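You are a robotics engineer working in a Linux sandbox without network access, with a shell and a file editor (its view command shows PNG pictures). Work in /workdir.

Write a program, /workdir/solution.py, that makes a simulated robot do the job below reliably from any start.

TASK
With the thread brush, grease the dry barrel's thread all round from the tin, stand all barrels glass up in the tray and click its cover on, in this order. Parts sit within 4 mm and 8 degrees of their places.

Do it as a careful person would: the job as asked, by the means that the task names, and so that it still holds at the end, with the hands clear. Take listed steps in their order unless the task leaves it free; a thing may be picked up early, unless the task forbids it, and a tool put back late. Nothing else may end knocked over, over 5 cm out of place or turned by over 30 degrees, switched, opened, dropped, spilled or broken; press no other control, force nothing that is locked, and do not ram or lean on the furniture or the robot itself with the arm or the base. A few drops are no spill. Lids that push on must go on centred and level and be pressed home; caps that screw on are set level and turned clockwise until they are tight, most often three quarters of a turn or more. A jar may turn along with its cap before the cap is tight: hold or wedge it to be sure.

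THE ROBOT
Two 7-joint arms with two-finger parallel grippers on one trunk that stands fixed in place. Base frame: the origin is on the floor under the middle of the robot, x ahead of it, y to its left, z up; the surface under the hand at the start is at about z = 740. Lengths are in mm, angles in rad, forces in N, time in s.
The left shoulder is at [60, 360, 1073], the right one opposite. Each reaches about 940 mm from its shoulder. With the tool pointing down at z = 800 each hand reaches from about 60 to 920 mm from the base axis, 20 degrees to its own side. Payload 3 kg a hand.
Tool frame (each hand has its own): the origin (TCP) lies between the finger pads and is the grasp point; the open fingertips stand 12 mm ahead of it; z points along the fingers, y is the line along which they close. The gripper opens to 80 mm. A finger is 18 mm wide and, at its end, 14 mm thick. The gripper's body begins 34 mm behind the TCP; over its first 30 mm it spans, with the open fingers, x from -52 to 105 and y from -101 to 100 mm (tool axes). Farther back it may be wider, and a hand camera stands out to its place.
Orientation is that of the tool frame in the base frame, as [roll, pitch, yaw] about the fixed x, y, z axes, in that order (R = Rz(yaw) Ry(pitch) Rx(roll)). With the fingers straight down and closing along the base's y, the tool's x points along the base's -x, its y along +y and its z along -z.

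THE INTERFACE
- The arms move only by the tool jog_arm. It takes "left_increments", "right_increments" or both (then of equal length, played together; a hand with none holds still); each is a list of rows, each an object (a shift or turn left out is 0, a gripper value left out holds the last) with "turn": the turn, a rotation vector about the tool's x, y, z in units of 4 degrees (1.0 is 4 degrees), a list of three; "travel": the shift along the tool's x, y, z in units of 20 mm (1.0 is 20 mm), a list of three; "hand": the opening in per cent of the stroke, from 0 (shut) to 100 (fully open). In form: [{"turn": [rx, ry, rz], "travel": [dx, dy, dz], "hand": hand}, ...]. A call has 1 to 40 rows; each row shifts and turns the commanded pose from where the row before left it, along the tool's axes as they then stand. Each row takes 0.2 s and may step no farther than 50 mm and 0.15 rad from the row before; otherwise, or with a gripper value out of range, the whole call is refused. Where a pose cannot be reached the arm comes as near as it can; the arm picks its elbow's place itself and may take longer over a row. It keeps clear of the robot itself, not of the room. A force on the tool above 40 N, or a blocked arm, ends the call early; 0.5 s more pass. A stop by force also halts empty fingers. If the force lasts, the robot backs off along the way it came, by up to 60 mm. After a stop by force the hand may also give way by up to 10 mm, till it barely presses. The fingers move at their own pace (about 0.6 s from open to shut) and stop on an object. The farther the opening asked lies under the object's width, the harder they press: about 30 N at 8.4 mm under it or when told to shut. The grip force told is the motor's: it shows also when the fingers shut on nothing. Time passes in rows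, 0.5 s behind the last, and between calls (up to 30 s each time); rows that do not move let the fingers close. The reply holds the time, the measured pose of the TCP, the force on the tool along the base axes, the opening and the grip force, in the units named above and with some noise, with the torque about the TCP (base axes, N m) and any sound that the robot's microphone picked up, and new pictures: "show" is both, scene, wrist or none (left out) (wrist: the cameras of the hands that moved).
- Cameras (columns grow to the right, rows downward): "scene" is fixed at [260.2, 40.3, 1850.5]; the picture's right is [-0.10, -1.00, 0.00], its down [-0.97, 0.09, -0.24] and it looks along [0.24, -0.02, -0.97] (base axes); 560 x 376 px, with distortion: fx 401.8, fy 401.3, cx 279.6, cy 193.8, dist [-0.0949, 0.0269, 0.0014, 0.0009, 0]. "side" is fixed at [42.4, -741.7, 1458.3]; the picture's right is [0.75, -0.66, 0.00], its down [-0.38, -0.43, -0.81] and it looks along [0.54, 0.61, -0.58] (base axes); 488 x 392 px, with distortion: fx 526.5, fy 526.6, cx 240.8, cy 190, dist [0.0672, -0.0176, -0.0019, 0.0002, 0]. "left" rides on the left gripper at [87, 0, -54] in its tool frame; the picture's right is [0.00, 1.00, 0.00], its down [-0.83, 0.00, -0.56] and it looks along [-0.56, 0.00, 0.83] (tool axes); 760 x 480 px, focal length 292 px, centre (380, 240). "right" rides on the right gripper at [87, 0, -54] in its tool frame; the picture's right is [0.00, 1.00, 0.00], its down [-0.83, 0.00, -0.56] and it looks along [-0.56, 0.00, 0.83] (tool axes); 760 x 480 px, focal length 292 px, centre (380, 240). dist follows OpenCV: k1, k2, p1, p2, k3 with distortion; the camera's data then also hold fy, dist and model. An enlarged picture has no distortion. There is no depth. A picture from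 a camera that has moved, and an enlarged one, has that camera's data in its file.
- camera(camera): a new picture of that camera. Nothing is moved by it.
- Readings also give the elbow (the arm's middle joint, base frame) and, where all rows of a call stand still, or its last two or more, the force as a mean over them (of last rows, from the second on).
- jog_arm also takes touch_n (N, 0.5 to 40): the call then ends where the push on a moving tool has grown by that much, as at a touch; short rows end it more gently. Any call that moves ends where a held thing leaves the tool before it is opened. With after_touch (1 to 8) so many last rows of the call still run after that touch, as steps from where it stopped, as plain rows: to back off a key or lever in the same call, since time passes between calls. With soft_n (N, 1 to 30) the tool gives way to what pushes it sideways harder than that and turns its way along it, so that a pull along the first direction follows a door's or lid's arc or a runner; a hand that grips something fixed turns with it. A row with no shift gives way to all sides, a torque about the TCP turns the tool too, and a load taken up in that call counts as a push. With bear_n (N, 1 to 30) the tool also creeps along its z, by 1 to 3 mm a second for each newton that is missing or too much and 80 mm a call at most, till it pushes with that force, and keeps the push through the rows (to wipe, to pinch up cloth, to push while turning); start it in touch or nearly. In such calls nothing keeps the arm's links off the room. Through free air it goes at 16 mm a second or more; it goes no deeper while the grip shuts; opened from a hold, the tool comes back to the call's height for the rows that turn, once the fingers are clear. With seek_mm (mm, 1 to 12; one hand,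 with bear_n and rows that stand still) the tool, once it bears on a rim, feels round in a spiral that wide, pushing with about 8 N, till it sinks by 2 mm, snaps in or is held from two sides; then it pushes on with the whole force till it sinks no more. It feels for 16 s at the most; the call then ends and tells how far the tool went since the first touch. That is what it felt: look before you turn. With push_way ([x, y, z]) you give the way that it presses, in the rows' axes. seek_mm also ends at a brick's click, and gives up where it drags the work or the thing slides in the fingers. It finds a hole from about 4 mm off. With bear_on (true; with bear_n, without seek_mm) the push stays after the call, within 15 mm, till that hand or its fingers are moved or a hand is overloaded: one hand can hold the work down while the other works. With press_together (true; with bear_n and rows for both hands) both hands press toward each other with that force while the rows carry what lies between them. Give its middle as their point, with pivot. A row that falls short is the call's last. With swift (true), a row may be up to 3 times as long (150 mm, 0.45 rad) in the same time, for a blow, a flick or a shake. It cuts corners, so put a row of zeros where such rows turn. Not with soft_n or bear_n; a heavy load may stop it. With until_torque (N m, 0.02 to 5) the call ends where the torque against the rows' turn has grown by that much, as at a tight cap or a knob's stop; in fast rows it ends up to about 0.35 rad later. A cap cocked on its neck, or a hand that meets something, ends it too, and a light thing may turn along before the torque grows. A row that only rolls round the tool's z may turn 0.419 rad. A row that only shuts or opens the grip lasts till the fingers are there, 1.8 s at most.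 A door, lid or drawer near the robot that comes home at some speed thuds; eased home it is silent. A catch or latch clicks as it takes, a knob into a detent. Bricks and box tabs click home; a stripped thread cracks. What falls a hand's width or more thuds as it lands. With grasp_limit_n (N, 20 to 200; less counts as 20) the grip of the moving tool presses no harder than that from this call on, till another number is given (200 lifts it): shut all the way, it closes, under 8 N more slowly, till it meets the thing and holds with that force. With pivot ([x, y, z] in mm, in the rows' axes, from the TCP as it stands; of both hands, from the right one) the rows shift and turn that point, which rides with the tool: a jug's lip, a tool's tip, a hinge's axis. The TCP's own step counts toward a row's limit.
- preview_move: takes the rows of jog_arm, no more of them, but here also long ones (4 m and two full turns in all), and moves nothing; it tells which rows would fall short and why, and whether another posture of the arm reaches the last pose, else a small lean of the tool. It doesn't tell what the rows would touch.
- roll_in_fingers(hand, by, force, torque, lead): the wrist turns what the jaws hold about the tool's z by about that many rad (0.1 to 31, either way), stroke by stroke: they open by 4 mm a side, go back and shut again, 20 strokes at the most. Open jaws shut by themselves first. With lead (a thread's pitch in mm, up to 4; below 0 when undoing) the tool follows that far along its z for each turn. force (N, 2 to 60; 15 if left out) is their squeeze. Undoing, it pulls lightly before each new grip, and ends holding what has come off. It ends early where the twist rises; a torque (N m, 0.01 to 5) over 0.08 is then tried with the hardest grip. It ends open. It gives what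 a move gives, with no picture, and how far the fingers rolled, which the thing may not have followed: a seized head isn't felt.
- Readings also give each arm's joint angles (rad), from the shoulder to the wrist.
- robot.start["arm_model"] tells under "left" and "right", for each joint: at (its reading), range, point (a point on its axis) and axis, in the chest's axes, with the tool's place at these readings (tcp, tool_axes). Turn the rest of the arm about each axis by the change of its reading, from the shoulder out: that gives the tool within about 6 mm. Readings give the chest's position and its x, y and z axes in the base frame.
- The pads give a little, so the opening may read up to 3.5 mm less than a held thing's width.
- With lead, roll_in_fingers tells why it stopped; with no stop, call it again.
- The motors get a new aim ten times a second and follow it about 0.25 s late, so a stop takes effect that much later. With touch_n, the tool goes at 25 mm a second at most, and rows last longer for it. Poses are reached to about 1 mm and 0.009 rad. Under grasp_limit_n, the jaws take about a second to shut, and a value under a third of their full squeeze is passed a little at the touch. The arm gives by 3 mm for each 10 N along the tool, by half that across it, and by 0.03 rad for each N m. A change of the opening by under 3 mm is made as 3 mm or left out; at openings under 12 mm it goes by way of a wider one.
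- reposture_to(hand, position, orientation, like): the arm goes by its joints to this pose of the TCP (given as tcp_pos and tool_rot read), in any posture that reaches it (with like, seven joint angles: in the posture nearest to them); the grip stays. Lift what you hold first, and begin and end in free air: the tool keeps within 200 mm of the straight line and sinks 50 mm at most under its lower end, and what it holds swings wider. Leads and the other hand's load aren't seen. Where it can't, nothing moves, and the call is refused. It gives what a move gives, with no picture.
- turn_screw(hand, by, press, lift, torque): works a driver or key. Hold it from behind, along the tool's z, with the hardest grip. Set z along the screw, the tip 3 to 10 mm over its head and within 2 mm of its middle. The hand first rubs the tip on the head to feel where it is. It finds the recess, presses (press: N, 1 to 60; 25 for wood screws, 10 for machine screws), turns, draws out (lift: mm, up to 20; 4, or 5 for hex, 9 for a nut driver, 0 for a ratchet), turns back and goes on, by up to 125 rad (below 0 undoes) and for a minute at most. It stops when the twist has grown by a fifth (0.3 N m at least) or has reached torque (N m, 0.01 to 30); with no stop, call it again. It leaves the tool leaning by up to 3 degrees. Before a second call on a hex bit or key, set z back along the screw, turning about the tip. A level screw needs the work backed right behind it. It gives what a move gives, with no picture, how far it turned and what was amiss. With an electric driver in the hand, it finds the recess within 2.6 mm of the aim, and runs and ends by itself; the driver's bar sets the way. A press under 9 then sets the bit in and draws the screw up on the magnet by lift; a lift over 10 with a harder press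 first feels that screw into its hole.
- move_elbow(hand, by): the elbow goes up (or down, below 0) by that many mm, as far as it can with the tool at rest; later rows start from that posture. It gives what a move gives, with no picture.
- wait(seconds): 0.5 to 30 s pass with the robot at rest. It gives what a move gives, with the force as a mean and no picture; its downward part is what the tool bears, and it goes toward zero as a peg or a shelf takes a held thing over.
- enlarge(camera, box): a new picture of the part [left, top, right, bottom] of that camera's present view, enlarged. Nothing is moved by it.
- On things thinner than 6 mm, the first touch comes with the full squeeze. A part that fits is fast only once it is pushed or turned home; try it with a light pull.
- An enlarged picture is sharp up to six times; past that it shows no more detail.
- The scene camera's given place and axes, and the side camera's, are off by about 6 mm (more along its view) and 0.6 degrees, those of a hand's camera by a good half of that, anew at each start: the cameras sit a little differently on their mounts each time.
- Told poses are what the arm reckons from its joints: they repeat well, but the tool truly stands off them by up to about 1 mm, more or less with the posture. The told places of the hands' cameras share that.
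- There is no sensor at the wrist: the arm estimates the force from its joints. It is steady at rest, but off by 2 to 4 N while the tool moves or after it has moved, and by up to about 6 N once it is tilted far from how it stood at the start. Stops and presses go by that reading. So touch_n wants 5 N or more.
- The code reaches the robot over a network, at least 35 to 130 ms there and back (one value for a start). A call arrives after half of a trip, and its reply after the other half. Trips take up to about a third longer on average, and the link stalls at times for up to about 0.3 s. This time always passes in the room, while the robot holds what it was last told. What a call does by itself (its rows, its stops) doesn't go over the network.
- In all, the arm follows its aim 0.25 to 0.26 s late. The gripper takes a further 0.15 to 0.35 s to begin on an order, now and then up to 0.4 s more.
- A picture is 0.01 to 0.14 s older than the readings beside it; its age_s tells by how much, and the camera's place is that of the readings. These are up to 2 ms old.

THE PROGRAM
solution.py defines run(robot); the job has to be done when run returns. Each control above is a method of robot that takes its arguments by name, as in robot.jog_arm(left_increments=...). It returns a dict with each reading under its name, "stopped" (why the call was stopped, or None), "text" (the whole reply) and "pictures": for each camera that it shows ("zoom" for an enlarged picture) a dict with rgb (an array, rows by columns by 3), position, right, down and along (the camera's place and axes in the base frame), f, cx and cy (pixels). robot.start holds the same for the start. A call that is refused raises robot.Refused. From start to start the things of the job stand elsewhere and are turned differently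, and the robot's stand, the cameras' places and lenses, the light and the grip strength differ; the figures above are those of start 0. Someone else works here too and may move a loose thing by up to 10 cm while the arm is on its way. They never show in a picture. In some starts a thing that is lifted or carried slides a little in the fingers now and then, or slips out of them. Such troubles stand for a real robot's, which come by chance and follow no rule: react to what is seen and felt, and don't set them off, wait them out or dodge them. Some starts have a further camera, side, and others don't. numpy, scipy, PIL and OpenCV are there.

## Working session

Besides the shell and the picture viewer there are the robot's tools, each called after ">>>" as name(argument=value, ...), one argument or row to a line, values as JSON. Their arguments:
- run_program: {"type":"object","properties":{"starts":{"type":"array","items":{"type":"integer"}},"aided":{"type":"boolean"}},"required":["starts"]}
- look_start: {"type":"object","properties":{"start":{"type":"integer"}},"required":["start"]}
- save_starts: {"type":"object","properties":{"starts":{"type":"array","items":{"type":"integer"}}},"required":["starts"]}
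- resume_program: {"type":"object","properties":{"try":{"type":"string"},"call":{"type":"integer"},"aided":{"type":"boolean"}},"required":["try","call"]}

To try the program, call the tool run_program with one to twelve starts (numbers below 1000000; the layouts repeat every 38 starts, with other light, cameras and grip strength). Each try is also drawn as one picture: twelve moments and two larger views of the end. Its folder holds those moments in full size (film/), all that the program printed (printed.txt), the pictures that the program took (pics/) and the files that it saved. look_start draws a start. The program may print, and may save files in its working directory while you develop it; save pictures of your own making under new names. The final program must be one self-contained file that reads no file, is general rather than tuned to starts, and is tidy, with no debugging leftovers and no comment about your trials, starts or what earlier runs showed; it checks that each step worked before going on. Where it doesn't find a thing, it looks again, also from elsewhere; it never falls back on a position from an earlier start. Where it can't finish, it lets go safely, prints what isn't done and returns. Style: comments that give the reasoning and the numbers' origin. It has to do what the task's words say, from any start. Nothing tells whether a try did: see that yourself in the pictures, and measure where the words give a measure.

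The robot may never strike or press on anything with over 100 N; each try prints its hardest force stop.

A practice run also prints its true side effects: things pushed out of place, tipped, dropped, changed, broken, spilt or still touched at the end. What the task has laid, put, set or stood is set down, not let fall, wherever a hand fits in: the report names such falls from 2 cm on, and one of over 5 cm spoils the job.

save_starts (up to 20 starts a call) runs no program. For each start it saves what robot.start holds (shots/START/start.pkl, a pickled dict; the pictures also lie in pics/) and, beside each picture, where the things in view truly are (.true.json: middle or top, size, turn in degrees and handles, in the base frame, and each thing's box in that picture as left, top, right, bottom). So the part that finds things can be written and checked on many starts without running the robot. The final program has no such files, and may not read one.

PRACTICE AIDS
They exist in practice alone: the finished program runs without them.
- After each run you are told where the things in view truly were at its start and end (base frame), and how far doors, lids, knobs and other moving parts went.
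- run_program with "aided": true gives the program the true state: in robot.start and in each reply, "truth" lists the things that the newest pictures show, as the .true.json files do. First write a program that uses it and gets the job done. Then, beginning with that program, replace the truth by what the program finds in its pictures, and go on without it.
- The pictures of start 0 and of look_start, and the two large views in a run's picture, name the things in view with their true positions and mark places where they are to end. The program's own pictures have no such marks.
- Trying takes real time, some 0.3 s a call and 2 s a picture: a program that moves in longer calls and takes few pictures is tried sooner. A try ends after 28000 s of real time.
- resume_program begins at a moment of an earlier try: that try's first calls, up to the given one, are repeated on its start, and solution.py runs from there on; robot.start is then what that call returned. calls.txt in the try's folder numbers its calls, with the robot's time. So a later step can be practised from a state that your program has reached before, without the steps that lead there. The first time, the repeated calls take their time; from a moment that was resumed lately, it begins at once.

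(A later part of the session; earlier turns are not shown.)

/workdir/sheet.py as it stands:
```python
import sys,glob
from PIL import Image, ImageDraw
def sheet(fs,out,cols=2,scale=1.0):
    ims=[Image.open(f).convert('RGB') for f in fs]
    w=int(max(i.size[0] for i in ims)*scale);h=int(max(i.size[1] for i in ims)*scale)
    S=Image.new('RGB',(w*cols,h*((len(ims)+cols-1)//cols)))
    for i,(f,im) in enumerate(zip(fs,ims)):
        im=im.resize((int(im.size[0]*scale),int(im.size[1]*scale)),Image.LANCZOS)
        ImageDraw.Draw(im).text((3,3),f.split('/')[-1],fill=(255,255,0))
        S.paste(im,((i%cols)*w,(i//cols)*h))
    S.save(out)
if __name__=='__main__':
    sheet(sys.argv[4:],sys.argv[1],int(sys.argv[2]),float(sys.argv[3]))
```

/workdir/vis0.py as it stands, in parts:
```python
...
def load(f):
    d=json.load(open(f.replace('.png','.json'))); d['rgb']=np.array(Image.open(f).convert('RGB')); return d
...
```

>>> run_program(
  starts=[42,43,52,67,73,47,64,69,70,71,39,60],
  aided=true,
)

```text
start 42: the program crashed; ended at 3 s after 3 calls; force stops 0; side effects: none; picture: runs/015_start42/film.png
truly, at the start (base frame, mm): thread brush middle [470.0, -245.0, 774.0], turned 90.0 degrees; dry barrel middle [447.0, -48.0, 770.0], turned 58.0 degrees; small blister tray middle [631.0, -184.0, 763.0], turned 65.0 degrees; finished barrel middle [442.0, 9.0, 770.0], turned 70.0 degrees; finished barrel middle [504.0, -95.0, 770.0], turned -116.0 degrees; finished barrel middle [718.0, 77.0, 770.0], turned -109.0 degrees; finished barrel middle [758.0, -233.0, 770.0], turned -131.0 degrees; finished barrel middle [589.0, 184.0, 752.0], turned -177.0 degrees; finished barrel middle [509.0, -22.0, 770.0], turned -67.0 degrees; finished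 barrel middle [663.0, 117.0, 770.0], turned 170.0 degrees; small clear cover middle [509.0, -467.0, 762.0], turned -8.0 degrees; grease tin middle [590.0, -347.0, 762.0], turned -93.0 degrees; lot hole plate middle [625.0, 15.0, 754.0], turned -94.0 degrees
truly, at the end (base frame, mm): thread brush middle [470.0, -245.0, 774.0], turned 90.0 degrees; dry barrel middle [447.0, -48.0, 770.0], turned 58.0 degrees; small blister tray middle [631.0, -184.0, 763.0], turned 65.0 degrees; finished barrel middle [442.0, 9.0, 770.0], turned 70.0 degrees; finished barrel middle [504.0, -95.0, 770.0], turned -116.0 degrees; finished barrel middle [718.0, 77.0, 770.0], turned -109.0 degrees; finished barrel middle [758.0, -233.0, 770.0], turned -131.0 degrees; finished barrel middle [589.0, 184.0, 752.0], turned -177.0 degrees; finished barrel middle [509.0, -22.0, 770.0], turned -67.0 degrees; finished barrel middle [663.0, 117.0, 770.0], turned 170.0 degrees; small clear cover middle [509.0, -467.0, 762.0], turned -8.0 degrees; grease tin middle [590.0, -347.0, 762.0], turned -93.0 degrees; lot hole plate middle [625.0, 15.0, 754.0], turned -94.0 degrees
Traceback (most recent call last):
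  File "solution.py", line 15, in run
    b.go(L,q,rest=1,say=False); snap(L,'survey')
                                ~~~~^^^^^^^^^^^^
  File "solution.py", line 11, in snap
    log.append(dict(tag=tag,hand=h,truth=r.get('truth',[]),pos=np.array(d['position']).tolist(),tcp=r[h+'_tcp_pos'],rot=r[h+'_tool_rot']))
                                                                                                    ~^^^^^^^^^^^^^^
KeyError: 'left_tcp_pos'

start 43: the program crashed; ended at 6 s after 3 calls; force stops 0; side effects: none; picture: runs/015_start43/film.png
truly, at the start (base frame, mm): thread brush middle [570.0, -45.0, 774.0], turned 90.0 degrees; dry barrel middle [586.0, 93.0, 770.0], turned -168.0 degrees; small blister tray middle [735.0, 59.0, 763.0], turned 30.0 degrees; finished barrel middle [816.0, 309.0, 770.0], turned -120.0 degrees; finished barrel middle [547.0, 280.0, 770.0], turned 54.0 degrees; finished barrel middle [545.0, 192.0, 770.0], turned 39.0 degrees; finished barrel middle [891.0, 194.0, 752.0], turned -90.0 degrees; finished barrel middle [582.0, 142.0, 770.0], turned 40.0 degrees; finished barrel middle [710.0, 304.0, 770.0], turned -87.0 degrees; finished barrel middle [800.0, -118.0, 770.0], turned -75.0 degrees; small clear cover middle [855.0, -300.0, 762.0], turned -7.0 degrees; grease tin middle [664.0, -86.0, 762.0], turned -111.0 degrees
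truly, at the end (base frame, mm): thread brush middle [570.0, -45.0, 774.0], turned 90.0 degrees; dry barrel middle [586.0, 93.0, 770.0], turned -168.0 degrees; small blister tray middle [735.0, 59.0, 763.0], turned 30.0 degrees; finished barrel middle [816.0, 309.0, 770.0], turned -120.0 degrees; finished barrel middle [547.0, 280.0, 770.0], turned 54.0 degrees; finished barrel middle [545.0, 192.0, 770.0], turned 39.0 degrees; finished barrel middle [891.0, 194.0, 752.0], turned -90.0 degrees; finished barrel middle [582.0, 142.0, 770.0], turned 40.0 degrees; finished barrel middle [710.0, 304.0, 770.0], turned -87.0 degrees; finished barrel middle [800.0, -118.0, 770.0], turned -75.0 degrees; small clear cover middle [855.0, -300.0, 762.0], turned -7.0 degrees; lot hole plate middle [725.0, 215.0, 754.0], turned -94.0 degrees; grease tin middle [664.0, -86.0, 762.0], turned -111.0 degrees
Traceback (most recent call last):
  File "solution.py", line 15, in run
    b.go(L,q,rest=1,say=False); snap(L,'survey')
                                ~~~~^^^^^^^^^^^^
  File "solution.py", line 11, in snap
    log.append(dict(tag=tag,hand=h,truth=r.get('truth',[]),pos=np.array(d['position']).tolist(),tcp=r[h+'_tcp_pos'],rot=r[h+'_tool_rot']))
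                                                                                                    ~^^^^^^^^^^^^^^
KeyError: 'left_tcp_pos'

start 52: the program crashed; ended at 5 s after 3 calls; force stops 0; side effects: none; picture: runs/015_start52/film.png
truly, at the start (base frame, mm): thread brush middle [570.0, -45.0, 774.0], turned 90.0 degrees; dry barrel middle [783.0, 4.0, 770.0], turned -127.0 degrees; small blister tray middle [765.0, -156.0, 763.0], turned 72.0 degrees; finished barrel middle [684.0, 304.0, 770.0], turned 161.0 degrees; finished barrel middle [885.0, 188.0, 752.0], turned -88.0 degrees; finished barrel middle [770.0, 320.0, 770.0], turned 149.0 degrees; finished barrel middle [555.0, 112.0, 770.0], turned -171.0 degrees; finished barrel middle [727.0, 6.0, 770.0], turned -150.0 degrees; finished barrel middle [724.0, 109.0, 770.0], turned -35.0 degrees; finished barrel middle [804.0, 110.0, 770.0], turned -140.0 degrees; small clear cover middle [827.0, -384.0, 762.0], turned -167.0 degrees; lot hole plate middle [725.0, 215.0, 754.0], turned -94.0 degrees; grease tin middle [634.0, -117.0, 762.0], turned -93.0 degrees
truly, at the end (base frame, mm): thread brush middle [570.0, -45.0, 774.0], turned 90.0 degrees; dry barrel middle [783.0, 4.0, 770.0], turned -127.0 degrees; small blister tray middle [765.0, -156.0, 763.0], turned 72.0 degrees; finished barrel middle [684.0, 304.0, 770.0], turned 161.0 degrees; finished barrel middle [885.0, 188.0, 752.0], turned -88.0 degrees; finished barrel middle [770.0, 320.0, 770.0], turned 149.0 degrees; finished barrel middle [555.0, 112.0, 770.0], turned -171.0 degrees; finished barrel middle [727.0, 6.0, 770.0], turned -150.0 degrees; finished barrel middle [724.0, 109.0, 770.0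], turned -35.0 degrees; finished barrel middle [804.0, 110.0, 770.0], turned -140.0 degrees; small clear cover middle [827.0, -384.0, 762.0], turned -167.0 degrees; grease tin middle [634.0, -117.0, 762.0], turned -93.0 degrees; lot hole plate middle [725.0, 215.0, 754.0], turned -94.0 degrees
Traceback (most recent call last):
  File "solution.py", line 15, in run
    b.go(L,q,rest=1,say=False); snap(L,'survey')
                                ~~~~^^^^^^^^^^^^
  File "solution.py", line 11, in snap
    log.append(dict(tag=tag,hand=h,truth=r.get('truth',[]),pos=np.array(d['position']).tolist(),tcp=r[h+'_tcp_pos'],rot=r[h+'_tool_rot']))
                                                                                                    ~^^^^^^^^^^^^^^
KeyError: 'left_tcp_pos'

start 67: the program crashed; ended at 5 s after 3 calls; force stops 0; side effects: none; picture: runs/015_start67/film.png
truly, at the start (base frame, mm): thread brush middle [520.0, -95.0, 774.0], turned 90.0 degrees; dry barrel middle [608.0, -40.0, 770.0], turned 8.0 degrees; small blister tray middle [743.0, -24.0, 763.0], turned -81.0 degrees; finished barrel middle [842.0, 161.0, 752.0], turned 91.0 degrees; finished barrel middle [520.0, 103.0, 770.0], turned 136.0 degrees; finished barrel middle [487.0, -163.0, 770.0], turned -85.0 degrees; finished barrel middle [766.0, 255.0, 770.0], turned 150.0 degrees; finished barrel middle [729.0, -183.0, 770.0], turned 67.0 degrees; finished barrel middle [515.0, 217.0, 770.0], turned 32.0 degrees; finished barrel middle [593.0, 256.0, 770.0], turned 176.0 degrees; small clear cover middle [619.0, -365.0, 762.0], turned -161.0 degrees; lot hole plate middle [675.0, 165.0, 754.0], turned -94.0 degrees; grease tin middle [591.0, -122.0, 762.0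], turned -92.0 degrees
truly, at the end (base frame, mm): thread brush middle [520.0, -95.0, 774.0], turned 90.0 degrees; dry barrel middle [608.0, -40.0, 770.0], turned 8.0 degrees; small blister tray middle [743.0, -24.0, 763.0], turned -81.0 degrees; finished barrel middle [842.0, 161.0, 752.0], turned 91.0 degrees; finished barrel middle [520.0, 103.0, 770.0], turned 136.0 degrees; finished barrel middle [487.0, -163.0, 770.0], turned -85.0 degrees; finished barrel middle [766.0, 255.0, 770.0], turned 150.0 degrees; finished barrel middle [729.0, -183.0, 770.0], turned 67.0 degrees; finished barrel middle [515.0, 217.0, 770.0], turned 32.0 degrees; finished barrel middle [593.0, 256.0, 770.0], turned 176.0 degrees; small clear cover middle [619.0, -365.0, 762.0], turned -161.0 degrees; lot hole plate middle [675.0, 165.0, 754.0], turned -94.0 degrees; grease tin middle [591.0, -122.0, 762.0], turned -92.0 degrees
Traceback (most recent call last):
  File "solution.py", line 15, in run
    b.go(L,q,rest=1,say=False); snap(L,'survey')
                                ~~~~^^^^^^^^^^^^
  File "solution.py", line 11, in snap
    log.append(dict(tag=tag,hand=h,truth=r.get('truth',[]),pos=np.array(d['position']).tolist(),tcp=r[h+'_tcp_pos'],rot=r[h+'_tool_rot']))
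                                                                                                    ~^^^^^^^^^^^^^^
KeyError: 'left_tcp_pos'

start 73: the program crashed; ended at 4 s after 3 calls; force stops 0; side effects: none; picture: runs/015_start73/film.png
truly, at the start (base frame, mm): thread brush middle [520.0, -195.0, 774.0], turned 90.0 degrees; dry barrel middle [589.0, -275.0, 770.0], turned 173.0 degrees; small blister tray middle [771.0, -119.0, 763.0], turned -92.0 degrees; finished barrel middle [666.0, 163.0, 770.0], turned 139.0 degrees; finished barrel middle [631.0, -30.0, 770.0], turned 78.0 degrees; finished barrel middle [515.0, 57.0, 770.0], turned -106.0 degrees; finished barrel middle [835.0, 83.0, 752.0], turned 92.0 degrees; finished barrel middle [633.0, -175.0, 770.0], turned -177.0 degrees; finished barrel middle [746.0, 163.0, 770.0], turned -138.0 degrees; finished barrel middle [797.0, 177.0, 770.0], turned -14.0 degrees; small clear cover middle [741.0, -489.0, 762.0], turned 155.0 degrees; grease tin middle [674.0, -267.0, 762.0], turned -84.0 degrees; lot hole plate middle [675.0, 65.0, 754.0], turned -94.0 degrees
truly, at the end (base frame, mm): thread brush middle [520.0, -195.0, 774.0], turned 90.0 degrees; dry barrel middle [589.0, -275.0, 770.0], turned 173.0 degrees; small blister tray middle [771.0, -119.0, 763.0], turned -92.0 degrees; finished barrel middle [666.0, 163.0, 770.0], turned 139.0 degrees; finished barrel middle [631.0, -30.0, 770.0], turned 78.0 degrees; finished barrel middle [515.0, 57.0, 770.0], turned -106.0 degrees; finished barrel middle [835.0, 83.0, 752.0], turned 92.0 degrees; finished barrel middle [633.0, -175.0, 770.0], turned -177.0 degrees; finished barrel middle [746.0, 163.0, 770.0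], turned -138.0 degrees; finished barrel middle [797.0, 177.0, 770.0], turned -14.0 degrees; small clear cover middle [741.0, -489.0, 762.0], turned 155.0 degrees; lot hole plate middle [675.0, 65.0, 754.0], turned -94.0 degrees
Traceback (most recent call last):
  File "solution.py", line 15, in run
    b.go(L,q,rest=1,say=False); snap(L,'survey')
                                ~~~~^^^^^^^^^^^^
  File "solution.py", line 11, in snap
    log.append(dict(tag=tag,hand=h,truth=r.get('truth',[]),pos=np.array(d['position']).tolist(),tcp=r[h+'_tcp_pos'],rot=r[h+'_tool_rot']))
                                                                                                    ~^^^^^^^^^^^^^^
KeyError: 'left_tcp_pos'

start 47: the program crashed; ended at 4 s after 3 calls; force stops 0; side effects: none; picture: runs/015_start47/film.png
truly, at the start (base frame, mm): thread brush middle [520.0, -195.0, 774.0], turned 90.0 degrees; dry barrel middle [743.0, -354.0, 758.0], turned 139.0 degrees; small blister tray middle [690.0, -145.0, 763.0], turned -90.0 degrees; finished barrel middle [594.0, -57.0, 770.0], turned 41.0 degrees; finished barrel middle [653.0, -14.0, 770.0], turned -170.0 degrees; finished barrel middle [766.0, 176.0, 770.0], turned -46.0 degrees; finished barrel middle [617.0, 177.0, 770.0], turned -106.0 degrees; finished barrel middle [500.0, 142.0, 770.0], turned -135.0 degrees; finished barrel middle [501.0, 88.0, 770.0], turned 144.0 degrees; finished barrel middle [749.0, -282.0, 770.0], turned 29.0 degrees; small clear cover middle [635.0, -489.0, 762.0], turned 151.0 degrees; grease tin middle [587.0, -275.0, 762.0], turned -81.0 degrees; lot hole plate middle [675.0, 65.0, 754.0], turned -94.0 degrees
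truly, at the end (base frame, mm): thread brush middle [520.0, -195.0, 774.0], turned 90.0 degrees; dry barrel middle [743.0, -354.0, 758.0], turned 139.0 degrees; small blister tray middle [690.0, -145.0, 763.0], turned -90.0 degrees; finished barrel middle [594.0, -57.0, 770.0], turned 41.0 degrees; finished barrel middle [653.0, -14.0, 770.0], turned -170.0 degrees; finished barrel middle [766.0, 176.0, 770.0], turned -46.0 degrees; finished barrel middle [617.0, 177.0, 770.0], turned -106.0 degrees; finished barrel middle [500.0, 142.0, 770.0], turned -135.0 degrees; finished barrel middle [501.0, 88.0, 770.0], turned 144.0 degrees; finished barrel middle [749.0, -282.0, 770.0], turned 29.0 degrees; small clear cover middle [635.0, -489.0, 762.0], turned 151.0 degrees; lot hole plate middle [675.0, 65.0, 754.0], turned -94.0 degrees; grease tin middle [587.0, -275.0, 762.0], turned -81.0 degrees
Traceback (most recent call last):
  File "solution.py", line 15, in run
    b.go(L,q,rest=1,say=False); snap(L,'survey')
                                ~~~~^^^^^^^^^^^^
  File "solution.py", line 11, in snap
    log.append(dict(tag=tag,hand=h,truth=r.get('truth',[]),pos=np.array(d['position']).tolist(),tcp=r[h+'_tcp_pos'],rot=r[h+'_tool_rot']))
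                                                                                                    ~^^^^^^^^^^^^^^
KeyError: 'left_tcp_pos'

start 64: the program crashed; ended at 4 s after 3 calls; force stops 0; side effects: none; picture: runs/015_start64/film.png
truly, at the start (base frame, mm): thread brush middle [520.0, -195.0, 774.0], turned 90.0 degrees; dry barrel middle [593.0, -189.0, 770.0], turned -103.0 degrees; small blister tray middle [712.0, -193.0, 763.0], turned -90.0 degrees; finished barrel middle [439.0, -189.0, 758.0], turned -1.0 degrees; finished barrel middle [594.0, -120.0, 770.0], turned -6.0 degrees; finished barrel middle [698.0, -48.0, 770.0], turned 34.0 degrees; finished barrel middle [538.0, 90.0, 770.0], turned -178.0 degrees; finished barrel middle [529.0, -18.0, 770.0], turned -171.0 degrees; finished barrel middle [527.0, 151.0, 770.0], turned 154.0 degrees; finished barrel middle [732.0, 156.0, 770.0], turned 53.0 degrees; small clear cover middle [702.0, -470.0, 762.0], turned 177.0 degrees; grease tin middle [580.0, -283.0, 762.0], turned -105.0 degrees; lot hole plate middle [675.0, 65.0, 754.0], turned -94.0 degrees
truly, at the end (base frame, mm): thread brush middle [520.0, -195.0, 774.0], turned 90.0 degrees; dry barrel middle [593.0, -189.0, 770.0], turned -103.0 degrees; small blister tray middle [712.0, -193.0, 763.0], turned -90.0 degrees; finished barrel middle [439.0, -189.0, 758.0], turned -1.0 degrees; finished barrel middle [594.0, -120.0, 770.0], turned -6.0 degrees; finished barrel middle [698.0, -48.0, 770.0], turned 34.0 degrees; finished barrel middle [538.0, 90.0, 770.0], turned -178.0 degrees; finished barrel middle [529.0, -18.0, 770.0], turned -171.0 degrees; finished barrel middle [527.0, 151.0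, 770.0], turned 154.0 degrees; finished barrel middle [732.0, 156.0, 770.0], turned 53.0 degrees; small clear cover middle [702.0, -470.0, 762.0], turned 177.0 degrees; lot hole plate middle [675.0, 65.0, 754.0], turned -94.0 degrees; grease tin middle [580.0, -283.0, 762.0], turned -105.0 degrees
Traceback (most recent call last):
  File "solution.py", line 15, in run
    b.go(L,q,rest=1,say=False); snap(L,'survey')
                                ~~~~^^^^^^^^^^^^
  File "solution.py", line 11, in snap
    log.append(dict(tag=tag,hand=h,truth=r.get('truth',[]),pos=np.array(d['position']).tolist(),tcp=r[h+'_tcp_pos'],rot=r[h+'_tool_rot']))
                                                                                                    ~^^^^^^^^^^^^^^
KeyError: 'left_tcp_pos'

start 69: the program crashed; ended at 5 s after 3 calls; force stops 0; side effects: none; picture: runs/015_start69/film.png
truly, at the start (base frame, mm): thread brush middle [520.0, -95.0, 774.0], turned 90.0 degrees; dry barrel middle [618.0, 54.0, 770.0], turned -56.0 degrees; small blister tray middle [711.0, -51.0, 763.0], turned -90.0 degrees; finished barrel middle [555.0, 40.0, 770.0], turned -74.0 degrees; finished barrel middle [724.0, 253.0, 770.0], turned -89.0 degrees; finished barrel middle [512.0, 228.0, 770.0], turned 11.0 degrees; finished barrel middle [794.0, -38.0, 770.0], turned 38.0 degrees; finished barrel middle [439.0, -18.0, 758.0], turned 128.0 degrees; finished barrel middle [644.0, 257.0, 770.0], turned -23.0 degrees; finished barrel middle [704.0, 80.0, 770.0], turned 103.0 degrees; small clear cover middle [663.0, -404.0, 762.0], turned 33.0 degrees; grease tin middle [609.0, -141.0, 762.0], turned -88.0 degrees; lot hole plate middle [675.0, 165.0, 754.0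], turned -94.0 degrees
truly, at the end (base frame, mm): thread brush middle [520.0, -95.0, 774.0], turned 90.0 degrees; dry barrel middle [618.0, 54.0, 770.0], turned -56.0 degrees; small blister tray middle [711.0, -51.0, 763.0], turned -90.0 degrees; finished barrel middle [555.0, 40.0, 770.0], turned -74.0 degrees; finished barrel middle [724.0, 253.0, 770.0], turned -89.0 degrees; finished barrel middle [512.0, 228.0, 770.0], turned 11.0 degrees; finished barrel middle [794.0, -38.0, 770.0], turned 38.0 degrees; finished barrel middle [439.0, -18.0, 758.0], turned 128.0 degrees; finished barrel middle [644.0, 257.0, 770.0], turned -23.0 degrees; finished barrel middle [704.0, 80.0, 770.0], turned 103.0 degrees; small clear cover middle [663.0, -404.0, 762.0], turned 33.0 degrees; lot hole plate middle [675.0, 165.0, 754.0], turned -94.0 degrees; grease tin middle [609.0, -141.0, 762.0], turned -88.0 degrees
Traceback (most recent call last):
  File "solution.py", line 15, in run
    b.go(L,q,rest=1,say=False); snap(L,'survey')
                                ~~~~^^^^^^^^^^^^
  File "solution.py", line 11, in snap
    log.append(dict(tag=tag,hand=h,truth=r.get('truth',[]),pos=np.array(d['position']).tolist(),tcp=r[h+'_tcp_pos'],rot=r[h+'_tool_rot']))
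                                                                                                    ~^^^^^^^^^^^^^^
KeyError: 'left_tcp_pos'

start 70: the program crashed; ended at 4 s after 3 calls; force stops 0; side effects: none; picture: runs/015_start70/film.png
truly, at the start (base frame, mm): thread brush middle [470.0, -95.0, 774.0], turned 90.0 degrees; dry barrel middle [571.0, -97.0, 770.0], turned 168.0 degrees; small blister tray middle [671.0, -55.0, 763.0], turned -93.0 degrees; finished barrel middle [550.0, 172.0, 770.0], turned 45.0 degrees; finished barrel middle [390.0, -13.0, 758.0], turned 134.0 degrees; finished barrel middle [697.0, -188.0, 770.0], turned 91.0 degrees; finished barrel middle [518.0, 100.0, 770.0], turned 116.0 degrees; finished barrel middle [665.0, 294.0, 770.0], turned 158.0 degrees; finished barrel middle [481.0, 225.0, 770.0], turned -146.0 degrees; finished barrel middle [585.0, 8.0, 770.0], turned -53.0 degrees; small clear cover middle [617.0, -371.0, 762.0], turned -164.0 degrees; grease tin middle [534.0, -182.0, 762.0], turned -95.0 degrees; lot hole plate middle [636.0, 198.0, 754.0], turned -95.0 degrees; tray leaflet middle [896.0, 40.0, 873.0], turned -85.0 degrees
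truly, at the end (base frame, mm): thread brush middle [470.0, -95.0, 774.0], turned 90.0 degrees; dry barrel middle [571.0, -97.0, 770.0], turned 168.0 degrees; small blister tray middle [671.0, -55.0, 763.0], turned -93.0 degrees; finished barrel middle [550.0, 172.0, 770.0], turned 45.0 degrees; finished barrel middle [390.0, -13.0, 758.0], turned 134.0 degrees; finished barrel middle [697.0, -188.0, 770.0], turned 91.0 degrees; finished barrel middle [518.0, 100.0, 770.0], turned 116.0 degrees; finished barrel middle [665.0, 294.0, 770.0], turned 158.0 degrees; finished barrel middle [481.0, 225.0, 770.0], turned -146.0 degrees; finished barrel middle [585.0, 8.0, 770.0], turned -53.0 degrees; small clear cover middle [617.0, -371.0, 762.0], turned -164.0 degrees; lot hole plate middle [636.0, 198.0, 754.0], turned -95.0 degrees; grease tin middle [534.0, -182.0, 762.0], turned -95.0 degrees
Traceback (most recent call last):
  File "solution.py", line 15, in run
    b.go(L,q,rest=1,say=False); snap(L,'survey')
                                ~~~~^^^^^^^^^^^^
  File "solution.py", line 11, in snap
    log.append(dict(tag=tag,hand=h,truth=r.get('truth',[]),pos=np.array(d['position']).tolist(),tcp=r[h+'_tcp_pos'],rot=r[h+'_tool_rot']))
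                                                                                                    ~^^^^^^^^^^^^^^
KeyError: 'left_tcp_pos'

start 71: the program crashed; ended at 4 s after 3 calls; force stops 0; side effects: none; picture: runs/015_start71/film.png
truly, at the start (base frame, mm): thread brush middle [470.0, -245.0, 774.0], turned 90.0 degrees; dry barrel middle [663.0, 116.0, 770.0], turned 1.0 degrees; small blister tray middle [674.0, -192.0, 763.0], turned 173.0 degrees; finished barrel middle [452.0, -68.0, 770.0], turned -19.0 degrees; finished barrel middle [521.0, -194.0, 770.0], turned -49.0 degrees; finished barrel middle [387.0, -171.0, 758.0], turned -55.0 degrees; finished barrel middle [683.0, -82.0, 770.0], turned 55.0 degrees; finished barrel middle [726.0, 98.0, 770.0], turned -101.0 degrees; finished barrel middle [479.0, 87.0, 770.0], turned 122.0 degrees; finished barrel middle [520.0, -69.0, 770.0], turned -125.0 degrees; small clear cover middle [767.0, -554.0, 762.0], turned -134.0 degrees; grease tin middle [616.0, -307.0, 762.0], turned -82.0 degrees; lot hole plate middle [625.0, 15.0, 754.0], turned -94.0 degrees
truly, at the end (base frame, mm): thread brush middle [470.0, -245.0, 774.0], turned 90.0 degrees; dry barrel middle [663.0, 116.0, 770.0], turned 1.0 degrees; small blister tray middle [674.0, -192.0, 763.0], turned 173.0 degrees; finished barrel middle [452.0, -68.0, 770.0], turned -19.0 degrees; finished barrel middle [521.0, -194.0, 770.0], turned -49.0 degrees; finished barrel middle [387.0, -171.0, 758.0], turned -55.0 degrees; finished barrel middle [683.0, -82.0, 770.0], turned 55.0 degrees; finished barrel middle [726.0, 98.0, 770.0], turned -101.0 degrees; finished barrel middle [479.0, 87.0, 770.0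], turned 122.0 degrees; finished barrel middle [520.0, -69.0, 770.0], turned -125.0 degrees; small clear cover middle [767.0, -554.0, 762.0], turned -134.0 degrees; lot hole plate middle [625.0, 15.0, 754.0], turned -94.0 degrees; grease tin middle [616.0, -307.0, 762.0], turned -82.0 degrees
Traceback (most recent call last):
  File "solution.py", line 15, in run
    b.go(L,q,rest=1,say=False); snap(L,'survey')
                                ~~~~^^^^^^^^^^^^
  File "solution.py", line 11, in snap
    log.append(dict(tag=tag,hand=h,truth=r.get('truth',[]),pos=np.array(d['position']).tolist(),tcp=r[h+'_tcp_pos'],rot=r[h+'_tool_rot']))
                                                                                                    ~^^^^^^^^^^^^^^
KeyError: 'left_tcp_pos'

start 39: the program crashed; ended at 4 s after 3 calls; force stops 0; side effects: none; picture: runs/015_start39/film.png
truly, at the start (base frame, mm): thread brush middle [570.0, -195.0, 774.0], turned 90.0 degrees; dry barrel middle [508.0, -169.0, 770.0], turned 128.0 degrees; small blister tray middle [793.0, -234.0, 763.0], turned -89.0 degrees; finished barrel middle [667.0, -81.0, 770.0], turned 109.0 degrees; finished barrel middle [577.0, -9.0, 770.0], turned -152.0 degrees; finished barrel middle [770.0, 167.0, 770.0], turned -98.0 degrees; finished barrel middle [787.0, -88.0, 770.0], turned -14.0 degrees; finished barrel middle [561.0, 47.0, 770.0], turned -52.0 degrees; finished barrel middle [816.0, 125.0, 770.0], turned -46.0 degrees; finished barrel middle [736.0, -60.0, 770.0], turned -74.0 degrees; small clear cover middle [734.0, -535.0, 762.0], turned 94.0 degrees; lot hole plate middle [725.0, 65.0, 754.0], turned -94.0 degrees; grease tin middle [654.0, -207.0, 762.0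], turned -96.0 degrees
truly, at the end (base frame, mm): thread brush middle [570.0, -195.0, 774.0], turned 90.0 degrees; dry barrel middle [508.0, -169.0, 770.0], turned 128.0 degrees; small blister tray middle [793.0, -234.0, 763.0], turned -89.0 degrees; finished barrel middle [667.0, -81.0, 770.0], turned 109.0 degrees; finished barrel middle [577.0, -9.0, 770.0], turned -152.0 degrees; finished barrel middle [770.0, 167.0, 770.0], turned -98.0 degrees; finished barrel middle [787.0, -88.0, 770.0], turned -14.0 degrees; finished barrel middle [561.0, 47.0, 770.0], turned -52.0 degrees; finished barrel middle [816.0, 125.0, 770.0], turned -46.0 degrees; finished barrel middle [736.0, -60.0, 770.0], turned -74.0 degrees; small clear cover middle [734.0, -535.0, 762.0], turned 94.0 degrees; lot hole plate middle [725.0, 65.0, 754.0], turned -94.0 degrees
Traceback (most recent call last):
  File "solution.py", line 15, in run
    b.go(L,q,rest=1,say=False); snap(L,'survey')
                                ~~~~^^^^^^^^^^^^
  File "solution.py", line 11, in snap
    log.append(dict(tag=tag,hand=h,truth=r.get('truth',[]),pos=np.array(d['position']).tolist(),tcp=r[h+'_tcp_pos'],rot=r[h+'_tool_rot']))
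                                                                                                    ~^^^^^^^^^^^^^^
KeyError: 'left_tcp_pos'

start 60: the program crashed; ended at 4 s after 3 calls; force stops 0; side effects: none; picture: runs/015_start60/film.png
truly, at the start (base frame, mm): thread brush middle [470.0, -145.0, 774.0], turned 90.0 degrees; dry barrel middle [690.0, -243.0, 770.0], turned -109.0 degrees; small blister tray middle [641.0, -73.0, 763.0], turned -93.0 degrees; finished barrel middle [439.0, -79.0, 770.0], turned 83.0 degrees; finished barrel middle [556.0, -116.0, 770.0], turned -172.0 degrees; finished barrel middle [508.0, -73.0, 770.0], turned 80.0 degrees; finished barrel middle [715.0, 207.0, 770.0], turned -89.0 degrees; finished barrel middle [586.0, 217.0, 770.0], turned 47.0 degrees; finished barrel middle [667.0, 211.0, 770.0], turned -15.0 degrees; finished barrel middle [539.0, -18.0, 770.0], turned 66.0 degrees; small clear cover middle [625.0, -385.0, 762.0], turned 3.0 degrees; grease tin middle [609.0, -241.0, 762.0], turned -80.0 degrees; lot hole plate middle [625.0, 115.0, 754.0], turned -94.0 degrees
truly, at the end (base frame, mm): thread brush middle [470.0, -145.0, 774.0], turned 90.0 degrees; dry barrel middle [690.0, -243.0, 770.0], turned -109.0 degrees; small blister tray middle [641.0, -73.0, 763.0], turned -93.0 degrees; finished barrel middle [439.0, -79.0, 770.0], turned 83.0 degrees; finished barrel middle [556.0, -116.0, 770.0], turned -172.0 degrees; finished barrel middle [508.0, -73.0, 770.0], turned 80.0 degrees; finished barrel middle [715.0, 207.0, 770.0], turned -89.0 degrees; finished barrel middle [586.0, 217.0, 770.0], turned 47.0 degrees; finished barrel middle [667.0, 211.0, 770.0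], turned -15.0 degrees; finished barrel middle [539.0, -18.0, 770.0], turned 66.0 degrees; small clear cover middle [625.0, -385.0, 762.0], turned 3.0 degrees; lot hole plate middle [625.0, 115.0, 754.0], turned -94.0 degrees; grease tin middle [609.0, -241.0, 762.0], turned -80.0 degrees
Traceback (most recent call last):
  File "solution.py", line 15, in run
    b.go(L,q,rest=1,say=False); snap(L,'survey')
                                ~~~~^^^^^^^^^^^^
  File "solution.py", line 11, in snap
    log.append(dict(tag=tag,hand=h,truth=r.get('truth',[]),pos=np.array(d['position']).tolist(),tcp=r[h+'_tcp_pos'],rot=r[h+'_tool_rot']))
                                                                                                    ~^^^^^^^^^^^^^^
KeyError: 'left_tcp_pos'
```

```bash
cd /workdir; sed -i "s/tcp=r\[h+'_tcp_pos'\],rot=r\[h+'_tool_rot'\]/tcp=b.last[h+'_tcp_pos'],rot=b.last[h+'_tool_rot']/" solution.py; rm -rf runs/015_*
```

```text
(no output)
```

>>> run_program(
  starts=[43],
  aided=true,
)

```text
start 43: the program crashed; ended at 110 s after 67 calls; force stops 0; side effects: none; picture: runs/016_start43/film.png
truly, at the start (base frame, mm): thread brush middle [570.0, -45.0, 774.0], turned 90.0 degrees; dry barrel middle [586.0, 93.0, 770.0], turned -168.0 degrees; small blister tray middle [735.0, 59.0, 763.0], turned 30.0 degrees; finished barrel middle [816.0, 309.0, 770.0], turned -120.0 degrees; finished barrel middle [547.0, 280.0, 770.0], turned 54.0 degrees; finished barrel middle [545.0, 192.0, 770.0], turned 39.0 degrees; finished barrel middle [891.0, 194.0, 752.0], turned -90.0 degrees; finished barrel middle [582.0, 142.0, 770.0], turned 40.0 degrees; finished barrel middle [710.0, 304.0, 770.0], turned -87.0 degrees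; finished barrel middle [800.0, -118.0, 770.0], turned -75.0 degrees; small clear cover middle [855.0, -300.0, 762.0], turned -7.0 degrees; grease tin middle [664.0, -86.0, 762.0], turned -111.0 degrees
truly, at the end (base frame, mm): thread brush middle [570.0, -45.0, 774.0], turned 90.0 degrees; dry barrel middle [586.0, 93.0, 770.0], turned -168.0 degrees; small blister tray middle [735.0, 59.0, 763.0], turned 30.0 degrees; finished barrel middle [816.0, 309.0, 770.0], turned -120.0 degrees; finished barrel middle [547.0, 280.0, 770.0], turned 54.0 degrees; finished barrel middle [545.0, 192.0, 770.0], turned 39.0 degrees; finished barrel middle [891.0, 194.0, 752.0], turned -90.0 degrees; finished barrel middle [582.0, 142.0, 770.0], turned 40.0 degrees; finished barrel middle [710.0, 304.0, 770.0], turned -87.0 degrees; finished barrel middle [800.0, -118.0, 770.0], turned -75.0 degrees; small clear cover middle [855.0, -300.0, 762.0], turned -7.0 degrees; tray leaflet middle [1013.0, 115.0, 873.0], turned -90.0 degrees; lot hole plate middle [725.0, 215.0, 754.0], turned -94.0 degrees; grease tin middle [664.0, -86.0, 762.0], turned -111.0 degrees
Traceback (most recent call last):
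  File "solution.py", line 35, in run
    hover(h,t['centre'],(az*0.6 if lean else rng.uniform(-.5,.5)),lean,'barrel')
    ~~~~~^^^^^^^^^^^^^^^^^^^^^^^^^^^^^^^^^^^^^^^^^^^^^^^^^^^^^^^^^^^^^^^^^^^^^^^
  File "solution.py", line 22, in hover
    r=b.go(h,P((p[0],p[1],z),yaw,lean),rest=1,say=False)
  File "<string>", line 38, in go
  File "<string>", line 34, in jog
Refused: row 1 steps farther than a row can; nothing moved
```

```bash
cd /workdir; tail -12 runs/016_start43/calls.txt | cut -c1-200; python3 -c "
import pickle,numpy as np
d=pickle.load(open('shots/0/start.pkl','rb'))
m=d['arm_model']['right']
print(m.keys() if isinstance(m,dict) else type(m))
print(m)
print([k for k in d])
"; ls runs/016_start43/pics/*.png | tr '\n' ' ' | sed 's#runs/016_start43/pics/##g'; python3 sheet.py view/a.png 3 0.56 $(ls runs/016_start43/pics/*.png | grep -v 000_ | head -12)
```

```text
55 98.4 s jog_arm
56 98.4 s camera
57 99.4 s jog_arm
58 101.6 s jog_arm
59 101.6 s camera
60 103.0 s jog_arm
61 104.4 s jog_arm
62 104.4 s camera
63 105.8 s jog_arm
64 108.4 s jog_arm
65 108.4 s camera
66 109.8 s jog_arm
dict_keys(['at', 'range', 'point', 'axis', 'slides', 'tcp', 'tool_axes'])
{'at': [0.29147, 0.16074, 0.10088, 1.86331, -0.01815, 1.11858, 0.39863], 'range': [[-2.86234, 2.86234], [-1.72788, 1.72788], [-2.86234, 2.86234], [0.10472, 3.03687], [-2.86234, 2.86234], [-0.57596, 3.12414], [-3.64774, 2.07694]], 'point': [[60.0, -360.0, 0.0], [60.0, -360.0, 0.0], [108.4, -345.5, 311.9], [183.7, -314.2, 298.8], [535.7, -167.4, 205.1], [535.7, -167.4, 205.1], [616.8, -133.3, 98.1]], 'axis': [[0.0, 0.0, 1.0], [-0.2874, 0.9578, 0.0], [0.1533, 0.046, 0.9871], [-0.3811, 0.9244, 0.0161], [0.8288, 0.3493, -0.4372], [-0.3885, 0.9215, -0.0001], [-0.0001, -0.0002, -1.0]], 'slides': [False, False, False,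 False, False, False, False], 'tcp': [616.8, -133.3, -1.9], 'tool_axes': [[-1.0, -0.0004, 0.0001], [-0.0004, 1.0, -0.0002], [-0.0001, -0.0002, -1.0]]}
['stopped', 'text', 't', 'left_tcp_pos', 'left_tool_rot', 'left_wrist_force', 'left_moment', 'left_gripper_width', 'left_finger_force', 'left_joint angles', 'left_elbow', 'right_tcp_pos', 'right_tool_rot', 'right_wrist_force', 'right_moment', 'right_gripper_width', 'right_finger_force', 'right_joint angles', 'right_elbow', 'chest position', 'chest axes', 'pictures', 'arm_model']
000_left.png 000_right.png 000_scene.png 000_side.png 004_left.png 006_left.png 009_left.png 012_left.png 016_right.png 018_right.png 020_right.png 023_right.png 025_right.png 028_right.png 030_right.png 033_right.png 035_right.png 038_right.png 042_right.png 045_right.png 047_right.png 050_right.png 052_right.png 056_left.png 059_left.png 061_left.png 064_left.png 068_left.png 071_left.png 075_left.png 078_left.png 082_left.png 
```

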